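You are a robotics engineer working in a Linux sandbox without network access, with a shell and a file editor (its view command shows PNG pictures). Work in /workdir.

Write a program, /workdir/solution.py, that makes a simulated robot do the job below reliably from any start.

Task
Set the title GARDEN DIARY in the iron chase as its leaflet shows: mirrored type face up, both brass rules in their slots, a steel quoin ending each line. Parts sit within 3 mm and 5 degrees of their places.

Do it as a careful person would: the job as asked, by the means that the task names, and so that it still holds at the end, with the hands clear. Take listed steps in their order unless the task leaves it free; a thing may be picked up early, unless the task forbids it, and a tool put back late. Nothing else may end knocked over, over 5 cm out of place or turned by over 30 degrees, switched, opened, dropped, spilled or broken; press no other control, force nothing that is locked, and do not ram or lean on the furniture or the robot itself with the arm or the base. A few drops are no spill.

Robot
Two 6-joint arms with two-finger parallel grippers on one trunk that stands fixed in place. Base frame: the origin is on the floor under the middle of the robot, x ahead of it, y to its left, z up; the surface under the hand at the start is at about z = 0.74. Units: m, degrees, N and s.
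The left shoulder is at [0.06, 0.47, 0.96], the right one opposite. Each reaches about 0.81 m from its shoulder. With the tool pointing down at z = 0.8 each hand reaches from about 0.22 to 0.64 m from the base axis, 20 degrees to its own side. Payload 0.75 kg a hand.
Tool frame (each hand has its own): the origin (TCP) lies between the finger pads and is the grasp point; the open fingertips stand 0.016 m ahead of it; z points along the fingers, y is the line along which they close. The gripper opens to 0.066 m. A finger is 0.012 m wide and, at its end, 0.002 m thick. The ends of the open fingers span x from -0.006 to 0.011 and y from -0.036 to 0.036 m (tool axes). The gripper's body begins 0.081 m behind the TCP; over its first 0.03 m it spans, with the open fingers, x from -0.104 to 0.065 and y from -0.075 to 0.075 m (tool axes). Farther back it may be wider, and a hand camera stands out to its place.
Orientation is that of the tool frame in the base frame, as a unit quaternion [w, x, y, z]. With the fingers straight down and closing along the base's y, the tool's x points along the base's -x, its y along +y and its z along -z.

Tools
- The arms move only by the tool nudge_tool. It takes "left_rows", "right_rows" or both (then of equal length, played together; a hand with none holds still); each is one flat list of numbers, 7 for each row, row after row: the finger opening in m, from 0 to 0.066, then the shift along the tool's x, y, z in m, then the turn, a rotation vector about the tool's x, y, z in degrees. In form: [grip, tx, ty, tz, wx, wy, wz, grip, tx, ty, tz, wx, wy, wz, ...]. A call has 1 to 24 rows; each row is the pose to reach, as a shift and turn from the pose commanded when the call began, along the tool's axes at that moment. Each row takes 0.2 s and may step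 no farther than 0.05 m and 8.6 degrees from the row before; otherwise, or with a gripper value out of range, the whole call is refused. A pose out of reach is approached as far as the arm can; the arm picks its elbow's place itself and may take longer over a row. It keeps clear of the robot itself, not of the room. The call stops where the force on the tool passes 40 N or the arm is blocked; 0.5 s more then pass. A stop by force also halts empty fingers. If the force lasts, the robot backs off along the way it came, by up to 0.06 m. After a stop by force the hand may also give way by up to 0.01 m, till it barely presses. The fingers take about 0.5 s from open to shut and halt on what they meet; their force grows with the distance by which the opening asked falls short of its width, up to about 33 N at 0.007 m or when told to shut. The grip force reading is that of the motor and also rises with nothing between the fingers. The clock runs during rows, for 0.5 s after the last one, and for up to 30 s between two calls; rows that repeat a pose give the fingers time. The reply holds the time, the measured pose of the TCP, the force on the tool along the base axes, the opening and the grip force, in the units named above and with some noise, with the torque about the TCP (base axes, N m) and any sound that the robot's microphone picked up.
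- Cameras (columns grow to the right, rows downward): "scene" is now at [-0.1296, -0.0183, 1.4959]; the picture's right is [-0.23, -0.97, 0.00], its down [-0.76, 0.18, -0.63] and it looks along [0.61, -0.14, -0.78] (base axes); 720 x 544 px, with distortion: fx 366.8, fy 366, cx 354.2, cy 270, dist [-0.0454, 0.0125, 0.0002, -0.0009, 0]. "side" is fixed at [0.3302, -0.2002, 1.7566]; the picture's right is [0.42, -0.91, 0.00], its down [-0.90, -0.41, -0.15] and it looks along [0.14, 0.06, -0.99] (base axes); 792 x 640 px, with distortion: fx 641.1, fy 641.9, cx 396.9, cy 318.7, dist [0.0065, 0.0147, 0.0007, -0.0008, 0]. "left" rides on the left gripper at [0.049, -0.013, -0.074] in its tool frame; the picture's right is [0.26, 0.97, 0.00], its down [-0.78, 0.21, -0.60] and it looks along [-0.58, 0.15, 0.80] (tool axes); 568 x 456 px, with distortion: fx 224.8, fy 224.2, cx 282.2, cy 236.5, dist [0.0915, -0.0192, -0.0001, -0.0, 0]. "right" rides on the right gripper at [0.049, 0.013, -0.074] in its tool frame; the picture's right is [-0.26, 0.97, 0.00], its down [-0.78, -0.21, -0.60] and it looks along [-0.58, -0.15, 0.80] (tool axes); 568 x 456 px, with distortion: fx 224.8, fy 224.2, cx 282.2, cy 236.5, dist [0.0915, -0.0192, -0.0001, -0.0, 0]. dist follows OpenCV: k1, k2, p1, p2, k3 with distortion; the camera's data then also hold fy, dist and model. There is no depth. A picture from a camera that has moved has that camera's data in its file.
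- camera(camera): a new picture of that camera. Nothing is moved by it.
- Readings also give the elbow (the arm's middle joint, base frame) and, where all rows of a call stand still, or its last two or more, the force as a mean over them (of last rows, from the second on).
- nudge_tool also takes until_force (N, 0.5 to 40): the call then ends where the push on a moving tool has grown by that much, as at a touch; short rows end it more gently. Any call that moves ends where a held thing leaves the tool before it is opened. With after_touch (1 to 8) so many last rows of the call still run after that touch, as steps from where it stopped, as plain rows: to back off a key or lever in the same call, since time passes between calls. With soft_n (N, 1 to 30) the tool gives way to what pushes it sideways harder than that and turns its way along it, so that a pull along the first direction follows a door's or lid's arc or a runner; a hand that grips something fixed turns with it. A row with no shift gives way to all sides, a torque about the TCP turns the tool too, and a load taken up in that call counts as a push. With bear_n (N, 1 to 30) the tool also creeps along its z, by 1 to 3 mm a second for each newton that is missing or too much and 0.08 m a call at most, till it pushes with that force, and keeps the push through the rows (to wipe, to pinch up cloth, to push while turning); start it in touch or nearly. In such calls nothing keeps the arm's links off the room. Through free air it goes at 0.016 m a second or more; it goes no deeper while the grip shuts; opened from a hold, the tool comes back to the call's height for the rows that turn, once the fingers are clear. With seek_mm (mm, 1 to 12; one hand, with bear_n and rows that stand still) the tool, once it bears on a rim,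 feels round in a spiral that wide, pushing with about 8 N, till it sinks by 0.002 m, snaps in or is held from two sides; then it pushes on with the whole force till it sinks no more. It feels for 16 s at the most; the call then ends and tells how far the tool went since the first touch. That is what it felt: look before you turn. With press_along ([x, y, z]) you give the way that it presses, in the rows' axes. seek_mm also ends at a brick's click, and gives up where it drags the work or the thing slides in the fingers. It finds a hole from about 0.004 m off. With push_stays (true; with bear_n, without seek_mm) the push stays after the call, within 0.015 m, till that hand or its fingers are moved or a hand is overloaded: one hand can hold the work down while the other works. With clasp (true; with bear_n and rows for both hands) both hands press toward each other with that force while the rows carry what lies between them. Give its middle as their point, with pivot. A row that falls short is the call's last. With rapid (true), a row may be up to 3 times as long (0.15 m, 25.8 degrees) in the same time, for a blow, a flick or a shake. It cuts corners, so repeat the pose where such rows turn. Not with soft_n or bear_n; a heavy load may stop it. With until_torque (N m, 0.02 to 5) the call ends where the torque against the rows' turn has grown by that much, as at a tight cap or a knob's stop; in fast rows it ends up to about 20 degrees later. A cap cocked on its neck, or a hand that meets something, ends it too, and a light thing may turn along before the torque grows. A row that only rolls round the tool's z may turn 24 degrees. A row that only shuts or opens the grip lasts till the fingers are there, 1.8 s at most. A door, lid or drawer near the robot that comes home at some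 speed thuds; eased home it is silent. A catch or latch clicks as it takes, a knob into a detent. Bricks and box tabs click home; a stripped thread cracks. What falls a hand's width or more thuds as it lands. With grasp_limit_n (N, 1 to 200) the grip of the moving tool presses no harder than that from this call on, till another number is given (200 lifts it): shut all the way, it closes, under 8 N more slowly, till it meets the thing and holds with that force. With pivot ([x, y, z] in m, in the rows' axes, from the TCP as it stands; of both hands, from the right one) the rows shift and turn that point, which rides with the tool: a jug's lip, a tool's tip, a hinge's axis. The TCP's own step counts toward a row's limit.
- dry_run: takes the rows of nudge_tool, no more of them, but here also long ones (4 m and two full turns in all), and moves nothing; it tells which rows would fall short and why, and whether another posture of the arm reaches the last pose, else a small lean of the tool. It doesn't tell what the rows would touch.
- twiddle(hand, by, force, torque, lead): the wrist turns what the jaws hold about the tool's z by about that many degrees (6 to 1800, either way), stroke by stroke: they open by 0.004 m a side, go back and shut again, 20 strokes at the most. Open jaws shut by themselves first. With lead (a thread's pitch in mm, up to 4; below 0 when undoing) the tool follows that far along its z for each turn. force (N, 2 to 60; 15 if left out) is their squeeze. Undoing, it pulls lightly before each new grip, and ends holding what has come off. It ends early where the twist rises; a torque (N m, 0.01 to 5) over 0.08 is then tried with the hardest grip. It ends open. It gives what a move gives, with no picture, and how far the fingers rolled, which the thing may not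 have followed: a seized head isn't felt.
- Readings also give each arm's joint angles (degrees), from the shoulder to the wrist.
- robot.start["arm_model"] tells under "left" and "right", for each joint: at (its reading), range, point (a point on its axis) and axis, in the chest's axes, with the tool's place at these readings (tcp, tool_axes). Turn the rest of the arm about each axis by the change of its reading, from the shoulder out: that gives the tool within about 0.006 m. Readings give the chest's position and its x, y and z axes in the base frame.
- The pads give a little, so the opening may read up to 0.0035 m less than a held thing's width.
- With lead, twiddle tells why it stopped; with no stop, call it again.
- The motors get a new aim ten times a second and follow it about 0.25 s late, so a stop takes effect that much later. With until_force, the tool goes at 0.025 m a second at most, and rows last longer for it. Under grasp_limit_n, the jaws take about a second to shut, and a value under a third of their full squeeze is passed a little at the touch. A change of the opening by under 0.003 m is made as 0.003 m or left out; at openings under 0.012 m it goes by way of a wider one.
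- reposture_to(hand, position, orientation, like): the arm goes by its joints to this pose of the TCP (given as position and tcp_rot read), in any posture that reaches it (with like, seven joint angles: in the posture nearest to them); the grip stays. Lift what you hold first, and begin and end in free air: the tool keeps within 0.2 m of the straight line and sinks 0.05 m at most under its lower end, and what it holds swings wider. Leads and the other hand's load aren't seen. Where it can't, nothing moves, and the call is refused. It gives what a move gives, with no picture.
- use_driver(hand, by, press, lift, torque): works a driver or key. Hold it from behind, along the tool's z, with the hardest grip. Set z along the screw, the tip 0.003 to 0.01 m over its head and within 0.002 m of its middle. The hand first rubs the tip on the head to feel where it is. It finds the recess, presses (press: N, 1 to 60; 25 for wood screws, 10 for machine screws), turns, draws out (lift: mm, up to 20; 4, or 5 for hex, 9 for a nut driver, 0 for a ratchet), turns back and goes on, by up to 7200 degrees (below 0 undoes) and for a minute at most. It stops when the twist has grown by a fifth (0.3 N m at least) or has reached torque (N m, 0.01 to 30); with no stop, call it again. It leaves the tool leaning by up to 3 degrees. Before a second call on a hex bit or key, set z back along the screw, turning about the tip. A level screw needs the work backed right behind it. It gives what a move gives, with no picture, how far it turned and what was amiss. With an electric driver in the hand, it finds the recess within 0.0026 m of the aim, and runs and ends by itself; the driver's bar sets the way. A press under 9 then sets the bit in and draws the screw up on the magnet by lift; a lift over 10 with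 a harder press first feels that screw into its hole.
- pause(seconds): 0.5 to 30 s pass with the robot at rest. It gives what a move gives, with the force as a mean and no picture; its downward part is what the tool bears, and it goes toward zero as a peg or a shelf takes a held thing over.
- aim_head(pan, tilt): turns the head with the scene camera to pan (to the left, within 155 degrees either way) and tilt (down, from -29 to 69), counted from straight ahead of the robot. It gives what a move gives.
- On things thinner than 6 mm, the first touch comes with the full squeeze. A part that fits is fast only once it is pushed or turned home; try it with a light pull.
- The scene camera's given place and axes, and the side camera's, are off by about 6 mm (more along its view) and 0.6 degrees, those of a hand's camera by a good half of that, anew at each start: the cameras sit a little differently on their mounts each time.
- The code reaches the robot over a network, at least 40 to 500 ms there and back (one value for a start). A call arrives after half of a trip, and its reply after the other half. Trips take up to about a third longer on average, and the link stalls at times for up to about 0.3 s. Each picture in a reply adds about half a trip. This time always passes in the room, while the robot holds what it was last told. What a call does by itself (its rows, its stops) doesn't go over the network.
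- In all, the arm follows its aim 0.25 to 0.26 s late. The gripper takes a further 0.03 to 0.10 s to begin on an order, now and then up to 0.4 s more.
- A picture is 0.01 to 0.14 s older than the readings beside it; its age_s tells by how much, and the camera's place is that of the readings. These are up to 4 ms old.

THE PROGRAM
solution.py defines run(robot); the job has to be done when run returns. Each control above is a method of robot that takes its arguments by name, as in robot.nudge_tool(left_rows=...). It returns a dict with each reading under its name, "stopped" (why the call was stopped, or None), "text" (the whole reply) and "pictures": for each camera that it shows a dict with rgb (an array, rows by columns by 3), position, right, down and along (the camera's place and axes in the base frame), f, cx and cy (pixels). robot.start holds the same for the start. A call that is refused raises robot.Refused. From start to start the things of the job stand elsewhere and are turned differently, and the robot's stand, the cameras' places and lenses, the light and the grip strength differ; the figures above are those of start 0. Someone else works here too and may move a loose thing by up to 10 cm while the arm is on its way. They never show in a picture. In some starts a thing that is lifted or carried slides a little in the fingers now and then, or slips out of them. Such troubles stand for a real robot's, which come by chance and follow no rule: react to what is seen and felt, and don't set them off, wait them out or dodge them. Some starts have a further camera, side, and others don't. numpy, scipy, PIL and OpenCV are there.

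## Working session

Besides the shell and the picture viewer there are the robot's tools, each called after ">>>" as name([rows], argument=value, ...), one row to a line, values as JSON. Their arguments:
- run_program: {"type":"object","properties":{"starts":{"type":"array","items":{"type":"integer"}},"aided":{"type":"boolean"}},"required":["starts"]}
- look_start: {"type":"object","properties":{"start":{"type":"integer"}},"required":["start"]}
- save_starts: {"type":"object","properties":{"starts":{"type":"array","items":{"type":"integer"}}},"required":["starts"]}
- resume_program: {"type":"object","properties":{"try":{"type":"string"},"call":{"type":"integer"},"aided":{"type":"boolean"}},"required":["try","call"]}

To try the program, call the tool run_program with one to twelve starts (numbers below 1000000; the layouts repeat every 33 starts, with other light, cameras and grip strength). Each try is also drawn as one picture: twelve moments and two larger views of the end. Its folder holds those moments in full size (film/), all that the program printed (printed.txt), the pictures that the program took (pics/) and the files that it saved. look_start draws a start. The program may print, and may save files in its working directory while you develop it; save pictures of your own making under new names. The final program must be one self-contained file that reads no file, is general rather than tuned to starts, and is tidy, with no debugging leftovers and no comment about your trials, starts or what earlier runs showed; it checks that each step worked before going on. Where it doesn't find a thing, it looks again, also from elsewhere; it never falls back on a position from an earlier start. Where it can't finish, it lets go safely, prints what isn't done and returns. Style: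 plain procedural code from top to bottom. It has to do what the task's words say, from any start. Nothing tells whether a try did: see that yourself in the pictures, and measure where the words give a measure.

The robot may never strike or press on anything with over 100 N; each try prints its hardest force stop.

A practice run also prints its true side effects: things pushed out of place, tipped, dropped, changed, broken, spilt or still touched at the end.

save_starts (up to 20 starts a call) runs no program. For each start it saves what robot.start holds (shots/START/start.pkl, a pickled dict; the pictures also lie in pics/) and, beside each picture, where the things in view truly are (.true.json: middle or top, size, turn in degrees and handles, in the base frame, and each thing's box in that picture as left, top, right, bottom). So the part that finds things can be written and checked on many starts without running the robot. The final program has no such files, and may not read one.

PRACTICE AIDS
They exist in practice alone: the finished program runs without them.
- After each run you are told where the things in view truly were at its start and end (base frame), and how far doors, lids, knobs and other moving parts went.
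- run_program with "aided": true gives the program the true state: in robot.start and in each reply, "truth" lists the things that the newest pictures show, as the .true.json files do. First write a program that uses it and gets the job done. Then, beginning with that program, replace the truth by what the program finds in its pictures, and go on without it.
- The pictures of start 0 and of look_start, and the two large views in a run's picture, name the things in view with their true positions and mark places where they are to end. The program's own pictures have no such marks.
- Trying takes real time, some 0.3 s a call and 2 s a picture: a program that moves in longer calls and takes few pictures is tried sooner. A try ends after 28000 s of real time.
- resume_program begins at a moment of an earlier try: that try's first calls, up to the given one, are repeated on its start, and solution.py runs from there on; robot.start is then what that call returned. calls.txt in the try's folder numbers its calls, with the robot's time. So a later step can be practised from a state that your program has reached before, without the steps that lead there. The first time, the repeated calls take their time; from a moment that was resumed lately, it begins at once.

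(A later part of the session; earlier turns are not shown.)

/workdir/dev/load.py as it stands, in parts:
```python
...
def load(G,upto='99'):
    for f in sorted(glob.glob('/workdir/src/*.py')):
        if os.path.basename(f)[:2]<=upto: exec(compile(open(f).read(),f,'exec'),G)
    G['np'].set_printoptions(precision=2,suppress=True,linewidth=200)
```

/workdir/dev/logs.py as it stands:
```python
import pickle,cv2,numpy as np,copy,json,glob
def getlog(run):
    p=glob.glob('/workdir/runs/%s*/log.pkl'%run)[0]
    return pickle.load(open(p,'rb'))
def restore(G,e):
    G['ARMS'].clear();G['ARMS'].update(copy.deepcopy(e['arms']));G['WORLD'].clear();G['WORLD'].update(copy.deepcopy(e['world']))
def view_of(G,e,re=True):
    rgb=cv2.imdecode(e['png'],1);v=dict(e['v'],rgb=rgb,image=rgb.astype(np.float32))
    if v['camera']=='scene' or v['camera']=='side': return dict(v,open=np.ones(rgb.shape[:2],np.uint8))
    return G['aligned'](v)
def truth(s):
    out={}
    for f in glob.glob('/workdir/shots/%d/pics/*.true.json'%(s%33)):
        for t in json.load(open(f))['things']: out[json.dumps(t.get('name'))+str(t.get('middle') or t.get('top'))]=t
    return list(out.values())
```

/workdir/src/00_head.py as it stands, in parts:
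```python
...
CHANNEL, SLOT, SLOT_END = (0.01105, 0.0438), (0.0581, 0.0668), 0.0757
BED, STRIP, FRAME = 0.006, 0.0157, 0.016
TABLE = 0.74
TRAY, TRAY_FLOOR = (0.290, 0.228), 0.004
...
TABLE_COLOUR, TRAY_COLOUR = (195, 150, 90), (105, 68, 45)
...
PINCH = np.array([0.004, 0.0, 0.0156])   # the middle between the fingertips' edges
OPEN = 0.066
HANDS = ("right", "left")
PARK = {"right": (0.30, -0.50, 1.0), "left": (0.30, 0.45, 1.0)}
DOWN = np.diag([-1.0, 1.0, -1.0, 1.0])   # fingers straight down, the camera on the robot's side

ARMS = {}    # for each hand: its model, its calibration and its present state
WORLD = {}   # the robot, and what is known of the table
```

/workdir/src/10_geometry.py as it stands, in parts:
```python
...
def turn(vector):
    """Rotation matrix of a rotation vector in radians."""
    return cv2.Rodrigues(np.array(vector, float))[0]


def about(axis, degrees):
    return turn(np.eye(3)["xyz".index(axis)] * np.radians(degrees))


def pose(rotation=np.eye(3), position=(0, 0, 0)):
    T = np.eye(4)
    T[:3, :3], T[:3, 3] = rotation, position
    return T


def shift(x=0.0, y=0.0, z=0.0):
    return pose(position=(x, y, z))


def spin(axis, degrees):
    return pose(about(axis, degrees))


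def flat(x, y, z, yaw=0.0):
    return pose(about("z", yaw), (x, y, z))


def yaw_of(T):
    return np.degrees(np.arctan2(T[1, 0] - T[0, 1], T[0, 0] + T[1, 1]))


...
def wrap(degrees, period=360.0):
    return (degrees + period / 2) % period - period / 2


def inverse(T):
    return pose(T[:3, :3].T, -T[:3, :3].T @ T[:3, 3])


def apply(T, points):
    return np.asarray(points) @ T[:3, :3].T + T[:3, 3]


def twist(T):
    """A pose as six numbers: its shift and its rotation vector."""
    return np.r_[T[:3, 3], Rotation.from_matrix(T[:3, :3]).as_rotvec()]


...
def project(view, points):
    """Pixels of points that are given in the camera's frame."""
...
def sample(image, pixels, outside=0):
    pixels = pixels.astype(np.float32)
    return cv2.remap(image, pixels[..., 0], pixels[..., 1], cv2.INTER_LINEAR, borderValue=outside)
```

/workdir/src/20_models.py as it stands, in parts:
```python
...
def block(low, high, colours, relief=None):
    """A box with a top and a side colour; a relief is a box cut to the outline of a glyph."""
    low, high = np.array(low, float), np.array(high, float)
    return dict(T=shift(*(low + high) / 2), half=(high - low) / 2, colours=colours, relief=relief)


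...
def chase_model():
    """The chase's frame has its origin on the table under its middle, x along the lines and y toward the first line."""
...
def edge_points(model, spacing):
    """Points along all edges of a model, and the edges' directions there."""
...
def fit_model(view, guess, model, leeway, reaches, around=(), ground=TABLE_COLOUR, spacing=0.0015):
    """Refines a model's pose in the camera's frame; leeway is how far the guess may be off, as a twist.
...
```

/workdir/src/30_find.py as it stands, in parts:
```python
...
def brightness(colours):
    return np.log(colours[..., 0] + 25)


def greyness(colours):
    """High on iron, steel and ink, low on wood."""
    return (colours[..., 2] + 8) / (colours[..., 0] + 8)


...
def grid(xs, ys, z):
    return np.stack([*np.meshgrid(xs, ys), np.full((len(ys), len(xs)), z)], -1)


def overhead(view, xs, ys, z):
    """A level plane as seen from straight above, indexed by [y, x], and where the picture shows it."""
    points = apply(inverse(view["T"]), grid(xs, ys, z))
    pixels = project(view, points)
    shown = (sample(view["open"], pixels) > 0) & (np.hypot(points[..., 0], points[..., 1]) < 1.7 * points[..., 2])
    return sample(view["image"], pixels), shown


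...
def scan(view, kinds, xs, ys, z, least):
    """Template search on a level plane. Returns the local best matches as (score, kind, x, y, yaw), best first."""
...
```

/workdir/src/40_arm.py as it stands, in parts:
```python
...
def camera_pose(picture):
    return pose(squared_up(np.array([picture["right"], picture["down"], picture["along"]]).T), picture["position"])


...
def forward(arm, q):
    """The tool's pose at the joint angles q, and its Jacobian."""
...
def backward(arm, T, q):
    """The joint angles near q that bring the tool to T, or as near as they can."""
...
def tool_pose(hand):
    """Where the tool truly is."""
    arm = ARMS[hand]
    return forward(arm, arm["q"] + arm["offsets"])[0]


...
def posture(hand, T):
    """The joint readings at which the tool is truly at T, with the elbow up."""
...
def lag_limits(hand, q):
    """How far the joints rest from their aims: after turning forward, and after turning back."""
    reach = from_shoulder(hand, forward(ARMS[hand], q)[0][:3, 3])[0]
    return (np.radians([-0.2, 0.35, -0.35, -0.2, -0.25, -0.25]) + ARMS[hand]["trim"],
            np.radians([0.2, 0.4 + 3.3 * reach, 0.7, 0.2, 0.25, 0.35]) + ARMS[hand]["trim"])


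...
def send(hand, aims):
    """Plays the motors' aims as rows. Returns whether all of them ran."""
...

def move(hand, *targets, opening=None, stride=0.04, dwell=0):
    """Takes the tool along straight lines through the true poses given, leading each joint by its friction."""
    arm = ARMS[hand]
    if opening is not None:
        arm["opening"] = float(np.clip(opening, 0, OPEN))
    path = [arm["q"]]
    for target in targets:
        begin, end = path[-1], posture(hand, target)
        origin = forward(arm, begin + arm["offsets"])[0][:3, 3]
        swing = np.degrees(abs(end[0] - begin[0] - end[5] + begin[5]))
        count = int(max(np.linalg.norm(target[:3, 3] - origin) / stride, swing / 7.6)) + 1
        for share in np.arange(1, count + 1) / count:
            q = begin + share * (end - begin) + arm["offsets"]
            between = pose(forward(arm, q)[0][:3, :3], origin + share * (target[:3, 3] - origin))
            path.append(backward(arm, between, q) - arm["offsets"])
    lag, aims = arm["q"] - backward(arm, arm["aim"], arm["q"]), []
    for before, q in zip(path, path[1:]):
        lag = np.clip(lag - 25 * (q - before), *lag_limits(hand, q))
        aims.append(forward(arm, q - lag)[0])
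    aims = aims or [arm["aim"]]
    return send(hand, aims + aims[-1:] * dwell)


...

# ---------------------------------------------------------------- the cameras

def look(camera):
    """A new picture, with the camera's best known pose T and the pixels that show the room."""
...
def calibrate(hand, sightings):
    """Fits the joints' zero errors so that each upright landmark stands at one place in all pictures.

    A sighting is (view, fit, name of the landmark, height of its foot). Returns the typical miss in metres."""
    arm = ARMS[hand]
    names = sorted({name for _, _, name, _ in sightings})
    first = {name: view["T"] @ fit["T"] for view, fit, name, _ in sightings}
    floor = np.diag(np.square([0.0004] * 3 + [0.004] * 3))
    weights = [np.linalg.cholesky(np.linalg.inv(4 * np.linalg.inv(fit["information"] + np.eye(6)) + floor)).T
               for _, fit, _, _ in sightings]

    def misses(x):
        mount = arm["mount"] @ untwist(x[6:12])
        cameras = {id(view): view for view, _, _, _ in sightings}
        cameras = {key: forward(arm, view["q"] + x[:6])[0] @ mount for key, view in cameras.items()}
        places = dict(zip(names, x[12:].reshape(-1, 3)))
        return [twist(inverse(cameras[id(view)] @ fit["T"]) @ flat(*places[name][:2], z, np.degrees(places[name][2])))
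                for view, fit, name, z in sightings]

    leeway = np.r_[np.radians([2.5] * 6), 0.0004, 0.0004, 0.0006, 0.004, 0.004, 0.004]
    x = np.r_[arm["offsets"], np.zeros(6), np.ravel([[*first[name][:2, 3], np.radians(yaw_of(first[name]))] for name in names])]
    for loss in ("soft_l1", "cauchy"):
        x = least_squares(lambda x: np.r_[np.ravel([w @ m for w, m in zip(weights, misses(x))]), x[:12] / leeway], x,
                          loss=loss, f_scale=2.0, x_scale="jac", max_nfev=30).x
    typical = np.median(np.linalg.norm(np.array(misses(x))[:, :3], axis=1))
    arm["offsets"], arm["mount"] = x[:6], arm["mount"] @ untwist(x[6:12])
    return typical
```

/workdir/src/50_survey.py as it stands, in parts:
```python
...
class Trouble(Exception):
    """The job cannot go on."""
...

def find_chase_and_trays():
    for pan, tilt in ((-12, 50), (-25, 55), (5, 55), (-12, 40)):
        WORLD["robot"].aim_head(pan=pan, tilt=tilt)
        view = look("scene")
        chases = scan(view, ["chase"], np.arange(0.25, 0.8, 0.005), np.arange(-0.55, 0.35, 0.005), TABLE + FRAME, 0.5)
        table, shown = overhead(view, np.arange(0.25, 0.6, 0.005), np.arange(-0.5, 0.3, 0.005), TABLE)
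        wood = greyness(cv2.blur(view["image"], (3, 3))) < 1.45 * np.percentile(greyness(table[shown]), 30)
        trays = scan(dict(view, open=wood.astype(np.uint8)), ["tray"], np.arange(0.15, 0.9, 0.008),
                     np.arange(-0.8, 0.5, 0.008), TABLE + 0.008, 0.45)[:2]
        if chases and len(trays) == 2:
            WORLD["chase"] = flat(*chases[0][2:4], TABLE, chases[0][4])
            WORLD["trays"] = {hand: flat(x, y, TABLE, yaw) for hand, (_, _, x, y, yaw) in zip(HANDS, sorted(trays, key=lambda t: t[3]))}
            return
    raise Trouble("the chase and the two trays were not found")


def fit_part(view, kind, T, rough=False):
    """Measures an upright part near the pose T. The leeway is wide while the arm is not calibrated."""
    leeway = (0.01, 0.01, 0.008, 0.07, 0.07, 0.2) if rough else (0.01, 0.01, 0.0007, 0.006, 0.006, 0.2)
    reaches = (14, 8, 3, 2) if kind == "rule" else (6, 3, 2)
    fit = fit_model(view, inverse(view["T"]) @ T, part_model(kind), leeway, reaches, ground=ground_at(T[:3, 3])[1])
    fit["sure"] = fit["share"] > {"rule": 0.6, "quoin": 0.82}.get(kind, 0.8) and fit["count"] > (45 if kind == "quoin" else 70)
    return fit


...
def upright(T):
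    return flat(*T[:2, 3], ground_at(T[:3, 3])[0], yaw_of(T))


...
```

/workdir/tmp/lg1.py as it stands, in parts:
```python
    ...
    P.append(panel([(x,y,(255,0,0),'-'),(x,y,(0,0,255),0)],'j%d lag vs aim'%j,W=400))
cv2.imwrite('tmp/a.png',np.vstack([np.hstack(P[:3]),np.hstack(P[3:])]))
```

```bash
cd /workdir && export OPENBLAS_NUM_THREADS=1 && python - <<'E'
import re
p='src/40_arm.py';s=open(p).read()
a=s.index('def move(');b=s.index('# ---------------------------------------------------------------- the cameras')
s=s[:a]+'''def line_to(hand, begin, target, stride):
    """Postures along a straight line from the posture begin to a true pose. What is held upright stays upright."""
    arm, end = ARMS[hand], posture(hand, target)
    origin = forward(arm, begin + arm["offsets"])[0]
    swing = np.degrees(end[0] - begin[0] - end[5] + begin[5])
    swing += wrap(yaw_of(target @ inverse(origin)) - swing)
    rest = twist(target @ inverse(spin("z", swing) @ origin))[3:]
    way = target[:3, 3] - origin[:3, 3]
    count = int(max(np.linalg.norm(way) / stride, (abs(swing) + np.degrees(np.linalg.norm(rest))) / 7.6)) + 1
    return [backward(arm, pose(turn(share * rest) @ about("z", share * swing) @ origin[:3, :3], origin[:3, 3] + share * way),
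                     begin + share * (end - begin) + arm["offsets"]) - arm["offsets"]
            for share in np.arange(1, count + 1) / count]


def move(hand, *targets, opening=None, stride=0.035, dwell=0):
    """Takes the tool through the true poses given, leading each joint by its friction. Returns whether it ran on."""
    arm = ARMS[hand]
    if opening is not None:
        arm["opening"] = float(np.clip(opening, 0, OPEN))
    path = [arm["q"]]
    for target in targets:
        path += line_to(hand, path[-1], target, stride)
    led = np.ptp(path, axis=0) > np.radians(0.1)
    lag, aims = arm["q"] - backward(arm, arm["aim"], arm["q"]), []
    for before, q in zip(path, path[1:]):
        lag = np.clip(lag - 25 * (q - before) * led, *lag_limits(hand, q))
        aims.append(forward(arm, q - lag)[0])
    aims = aims or [arm["aim"]]
    return send(hand, aims + aims[-1:] * dwell)


def off_by(hand, T):
    """How far the tool is from a pose, a degree counted as 1.2 mm."""
    miss = twist(inverse(T) @ tool_pose(hand))
    return max(np.linalg.norm(miss[:3]), 0.07 * np.linalg.norm(miss[3:]))


def learn_trim(hand, T):
    """Takes the miss of a move through free air to T into account for the moves that follow."""
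    arm = ARMS[hand]
    arm["trim"] = np.clip(arm["trim"] + 0.7 * np.clip(arm["q"] - posture(hand, T), -0.02, 0.02), -0.05, 0.05)


def settle(hand, T, tolerance):
    """Brings the tool to rest at T, each time from above, so that friction acts alike. Returns whether it is there."""
    above = shift(z=0.008) @ T
    for _ in range(5):
        if not move(hand, above, above, shift(z=0.003) @ T, T):
            return False
        learn_trim(hand, T)
        if off_by(hand, T) < tolerance:
            break
    return off_by(hand, T) < 2 * tolerance


def lifted(T):
    """A pose raised, if need be, to the height at which the fingers pass over everything on the table."""
    return shift(z=max(0, CARRY - apply(T, PINCH)[2])) @ T


def travel(hand, T, opening=None):
    """Goes up, over and down to a pose in free air. Returns whether it ran on."""
    up, over = lifted(tool_pose(hand)), lifted(T)
    if not move(hand, up, up, over, over, T, opening=opening, dwell=1):
        return False
    learn_trim(hand, T)
    return True


def park(hand, place=PARK):
    travel(hand, shift(*place[hand]) @ DOWN)


'''+s[b:]
s=s.replace('''    typical = np.median(np.linalg.norm(np.array(misses(x))[:, :3], axis=1))
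''','''    typical = np.median(np.linalg.norm(np.array(misses(x))[:, :2], axis=1))
''')
open(p,'w').write(s)

p='src/00_head.py';s=open(p).read()
s=s.replace('''PARK = {"right": (0.30, -0.50, 1.0), "left": (0.30, 0.45, 1.0)}
''','''PARK = {"right": (0.30, -0.50, 1.0), "left": (0.30, 0.45, 1.0)}    # out of the head camera's way
ASIDE = {"right": (0.36, -0.38, 0.88), "left": (0.34, 0.30, 0.92)}   # out of the other hand's way
CARRY = TABLE + 0.068   # height of the fingertips between two places
HOVER = 0.035           # how far over a grasp the hand takes its last look
GRIP_HEIGHT = 0.0132    # fingertips over the foot of a held part
''')
open(p,'w').write(s)

p='src/50_survey.py';s=open(p).read()
a=s.index('def find_chase_and_trays');b=s.index('def fit_part')
s=s[:a]+'''def chase_in(view):
    """The empty chase in the head's picture, turned so that its lighter strip lies along the second line, or None."""
    for _, _, x, y, yaw in scan(view, ["chase"], np.arange(0.25, 0.8, 0.005), np.arange(-0.55, 0.35, 0.005), TABLE + FRAME, 0.5)[:1]:
        fit = fit_model(view, inverse(view["T"]) @ flat(x, y, TABLE, yaw), chase_model(),
                        (0.01, 0.01, 0.002, 0.005, 0.005, 0.1), (4, 2), spacing=0.005)
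        strips = grid(np.linspace(-0.07, 0.07, 29), np.array([1, -1]) * (CHANNEL[1] + SLOT[0]) / 2, STRIP)
        first, second = np.median(brightness(sample(view["image"], project(view, apply(fit["T"], strips)))), axis=1)
        if fit["share"] > 0.6 and 0.04 < abs(first - second) < 0.5:
            T = view["T"] @ fit["T"]
            return flat(*T[:2, 3], TABLE, yaw_of(T) + 180 * (first > second))
    return None


def find_chase_and_trays():
    for pan, tilt in ((-12, 50), (-25, 55), (5, 55), (-12, 40), (-12, 62)):
        WORLD["robot"].aim_head(pan=pan, tilt=tilt)
        view = look("scene")
        table, shown = overhead(view, np.arange(0.25, 0.6, 0.005), np.arange(-0.5, 0.3, 0.005), TABLE)
        wood = greyness(cv2.blur(view["image"], (3, 3))) < 1.45 * np.percentile(greyness(table[shown]), 30)
        trays = scan(dict(view, open=wood.astype(np.uint8)), ["tray"], np.arange(0.15, 0.9, 0.008),
                     np.arange(-0.8, 0.5, 0.008), TABLE + 0.008, 0.45)[:2]
        WORLD["chase"] = chase_in(view)
        if WORLD["chase"] is not None and len(trays) == 2:
            WORLD["trays"] = {hand: flat(x, y, TABLE, yaw) for hand, (_, _, x, y, yaw) in zip(HANDS, sorted(trays, key=lambda t: t[3]))}
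            return
    raise Trouble("the chase and the two trays were not found")


'''+s[b:]
open(p,'w').write(s)
E
cat > tmp/lay2.py <<'E'
import sys;sys.path.insert(0,'/workdir/dev');from load import *;load(globals(),'50');from logs import *
out={}
for s in range(33):
    st=pickle.load(open('shots/%d/start.pkl'%s,'rb'));tr=truth(s)
    p=st['pictures']['scene'];view=dict(p,image=p['rgb'].astype(np.float32),T=camera_pose(p),open=np.ones(p['rgb'].shape[:2],np.uint8),camera='scene')
    table, shown = overhead(view, np.arange(0.25, 0.6, 0.005), np.arange(-0.5, 0.3, 0.005), TABLE)
    wood = greyness(cv2.blur(view["image"], (3, 3))) < 1.45 * np.percentile(greyness(table[shown]), 30)
    trays = scan(dict(view, open=wood.astype(np.uint8)), ["tray"], np.arange(0.15, 0.9, 0.008),np.arange(-0.8, 0.5, 0.008), TABLE + 0.008, 0.3)[:2]
    c=[t for t in tr if 'chase' in t['name']][0]
    parts=[]
    for t in tr:
        n=t['name']
        k=n.split()[1].upper() if n.startswith('letter') else 'leaf' if 'leaf orn' in n else 'rule' if 'rule' in n else 'quoin' if 'quoin' in n else None
        if k: parts.append(dict(kind=k,T=flat(*t['centre'][:2],.744,t['yaw'])))
    out[s]=dict(chase=flat(*c['centre'][:2],TABLE,c['yaw']),loose=parts,trays={hand: flat(x, y, TABLE, yaw) for hand, (_, _, x, y, yaw) in zip(HANDS, sorted(trays, key=lambda t: t[3]))})
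    rel=[]
    for h in HANDS:
        Tt=out[s]['trays'].get(h)
        P=[p for p in parts if (p['T'][1,3]>-.15)==(h=='left') and p['kind']==('G' if h=='left' else 'N')]
        if Tt is not None and P: rel.append((apply(inverse(flat(*Tt[:2,3],0,wrap(yaw_of(Tt),180))),P[0]['T'][:3,3])[:2]*1000).round().tolist())
    print(s,len(parts),[(round(t[0],2),round(t[2],2),round(t[3],2),int(wrap(t[4],180))) for t in trays],rel)
pickle.dump(out,open('tmp/layouts.pkl','wb'))
E
python tmp/lay2.py | sed 's/np.float64//g'
```

```text
0 11 [((0.53), (0.43), (-0.44), 75), ((0.44), (0.57), (0.08), -3)] [[40.0, 85.0], [-45.0, -19.0]]
1 11 [((0.46), (0.55), (-0.4), 3), ((0.45), (0.56), (0.13), 3)] [[-82.0, 15.0], [-16.0, -19.0]]
2 11 [((0.38), (0.57), (-0.39), 78), ((0.37), (0.75), (0.3), 36)] [[20.0, 72.0], [-224.0, -30.0]]
3 11 [((0.5), (0.53), (0.16), 3), ((0.47), (0.57), (-0.36), -21)] [[-88.0, 13.0], [-33.0, -24.0]]
4 11 [((0.58), (0.48), (-0.42), -9), ((0.56), (0.49), (0.14), -3)] [[-92.0, 31.0], [-22.0, -21.0]]
5 11 [((0.65), (0.43), (-0.42), 6), ((0.55), (0.46), (0.11), 18)] [[-95.0, 20.0], [-24.0, -26.0]]
6 11 [((0.47), (0.49), (0.16), 6), ((0.47), (0.53), (-0.39), 84)] [[31.0, 79.0], [-40.0, -33.0]]
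7 11 [((0.64), (0.47), (-0.37), -18), ((0.43), (0.56), (0.17), -9)] [[-106.0, 18.0], [-32.0, -25.0]]
8 11 [((0.64), (0.46), (-0.44), 24), ((0.44), (0.41), (0.12), 84)] [[-107.0, 28.0], [-12.0, -40.0]]
9 11 [((0.62), (0.47), (-0.43), -21), ((0.53), (0.48), (0.16), 87)] [[-107.0, 17.0], [-50.0, -2.0]]
10 11 [((0.57), (0.47), (-0.36), -12), ((0.46), (0.6), (0.18), -3)] [[-88.0, 20.0], [-23.0, -22.0]]
11 11 [((0.54), (0.46), (-0.39), -84), ((0.43), (0.54), (0.15), -3)] [[-41.0, -58.0], [-32.0, -13.0]]
12 11 [((0.46), (0.49), (0.17), 78), ((0.45), (0.53), (-0.44), -30)] [[-87.0, 7.0], [-48.0, -41.0]]
13 11 [((0.54), (0.42), (-0.42), -69), ((0.44), (0.49), (0.09), -3)] [[-22.0, -59.0], [-27.0, -19.0]]
14 11 [((0.56), (0.56), (0.12), -6), ((0.49), (0.49), (-0.45), 87)] [[56.0, 57.0], [-41.0, -22.0]]
15 11 [((0.61), (0.49), (-0.42), -3), ((0.38), (0.78), (-0.42), 84)] [[-95.0, 39.0], [489.0, 308.0]]
16 11 [((0.66), (0.49), (-0.41), -3), ((0.55), (0.47), (0.15), 87)] [[-94.0, 23.0], [-36.0, -9.0]]
17 11 [((0.58), (0.46), (-0.43), 18), ((0.53), (0.52), (0.13), 3)] [[-98.0, 25.0], [3.0, -21.0]]
18 11 [((0.55), (0.49), (-0.34), 3), ((0.48), (0.61), (0.14), -3)] [[-105.0, 23.0], [-26.0, -27.0]]
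19 11 [((0.51), (0.53), (-0.4), -63), ((0.46), (0.54), (0.19), 12)] [[-44.0, -57.0], [-40.0, -34.0]]
20 11 [((0.66), (0.61), (0.16), -3), ((0.45), (0.61), (-0.36), -15)] [[-110.0, 8.0], [-46.0, -39.0]]
21 11 [((0.58), (0.48), (0.12), -15), ((0.43), (0.49), (-0.45), -84)] [[-50.0, -44.0], [-36.0, -25.0]]
22 11 [((0.48), (0.57), (-0.39), -3), ((0.41), (0.48), (0.13), -66)] [[-96.0, 18.0], [43.0, 17.0]]
23 11 [((0.55), (0.53), (-0.42), 12), ((0.41), (0.45), (0.16), -87)] [[-98.0, 27.0], [46.0, 52.0]]
24 11 [((0.49), (0.46), (-0.44), -81), ((0.44), (0.5), (0.12), 3)] [[-43.0, -48.0], [-19.0, -31.0]]
25 11 [((0.54), (0.53), (0.18), 18), ((0.42), (0.53), (-0.32), 3)] [[-48.0, 19.0], [-28.0, -29.0]]
26 11 [((0.6), (0.5), (-0.42), -15), ((0.38), (0.53), (0.1), 6)] [[-107.0, 22.0], [-30.0, -16.0]]
27 11 [((0.62), (0.57), (-0.4), -6), ((0.44), (0.52), (0.12), -6)] [[-107.0, 26.0], [-41.0, -32.0]]
28 11 [((0.47), (0.52), (-0.44), 84), ((0.41), (0.54), (0.14), 87)] [[38.0, 66.0], [-41.0, 9.0]]
29 11 [((0.7), (0.45), (0.13), -6), ((0.53), (0.48), (-0.42), -87)] [[-53.0, -76.0], [-44.0, -19.0]]
30 11 [((0.51), (0.52), (-0.39), -57), ((0.45), (0.42), (0.17), -84)] [[-38.0, -61.0], [48.0, 20.0]]
31 11 [((0.56), (0.53), (-0.45), -3), ((0.55), (0.5), (0.1), -9)] [[-107.0, 22.0], [-39.0, -26.0]]
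32 11 [((0.49), (0.79), (0.18), 84), ((0.43), (0.59), (-0.41), -9)] [[-84.0, 24.0], [-147.0, 256.0]]
```

```bash
cd /workdir && export OPENBLAS_NUM_THREADS=1 && sed -i "s/str(t.get('middle') or t.get('top'))/str(t.get('centre'))/" dev/logs.py && cat > tmp/tr1.py <<'E'
import sys;sys.path.insert(0,'/workdir/dev');from load import *;load(globals(),'50');from logs import *
L=getlog('009');restore(globals(),L['end'])
e=[e for e in L['log'] if e['k']=='view' and e['v']['camera']=='scene'][0];v=view_of(globals(),e)
print(chase_in(v),yaw_of(chase_in(v)))
ims=[]
for h,T in WORLD['trays'].items():
    m=[block([-TRAY[0]/2,-TRAY[1]/2,0],[TRAY[0]/2,TRAY[1]/2,.011],[TRAY_COLOUR,(70,40,25)])]
    f=fit_model(v,inverse(v['T'])@T,m,(.02,.02,.001,.003,.003,.15),(8,4,2),spacing=.005)
    W=v['T']@f['T'];print(h,W[:3,3]*1000,yaw_of(W),f['share'],f['count'])
    P=project(v,apply(f['T'],edge_points(m,.012)[0]));ims.append(P)
im=cv2.resize(v['rgb'][:,:,::-1],None,fx=3,fy=3,interpolation=cv2.INTER_CUBIC)
for p in np.vstack(ims): cv2.circle(im,tuple((p*3+1).round().astype(int).tolist()),1,(0,255,0),-1)
cv2.imwrite('tmp/a.png',im[500:1300,500:1700])
E
python tmp/tr1.py
```

```text
[[-0.09  1.    0.    0.49]
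 [-1.   -0.09  0.   -0.15]
 [ 0.    0.    1.    0.74]
 [ 0.    0.    0.    1.  ]] -95.0028778729033
right [ 482.22 -433.78  736.99] 163.94824319485568 0.7898089171974523 248
left [513.9  135.56 739.06] 178.26999784262298 0.5537974683544303 175
```

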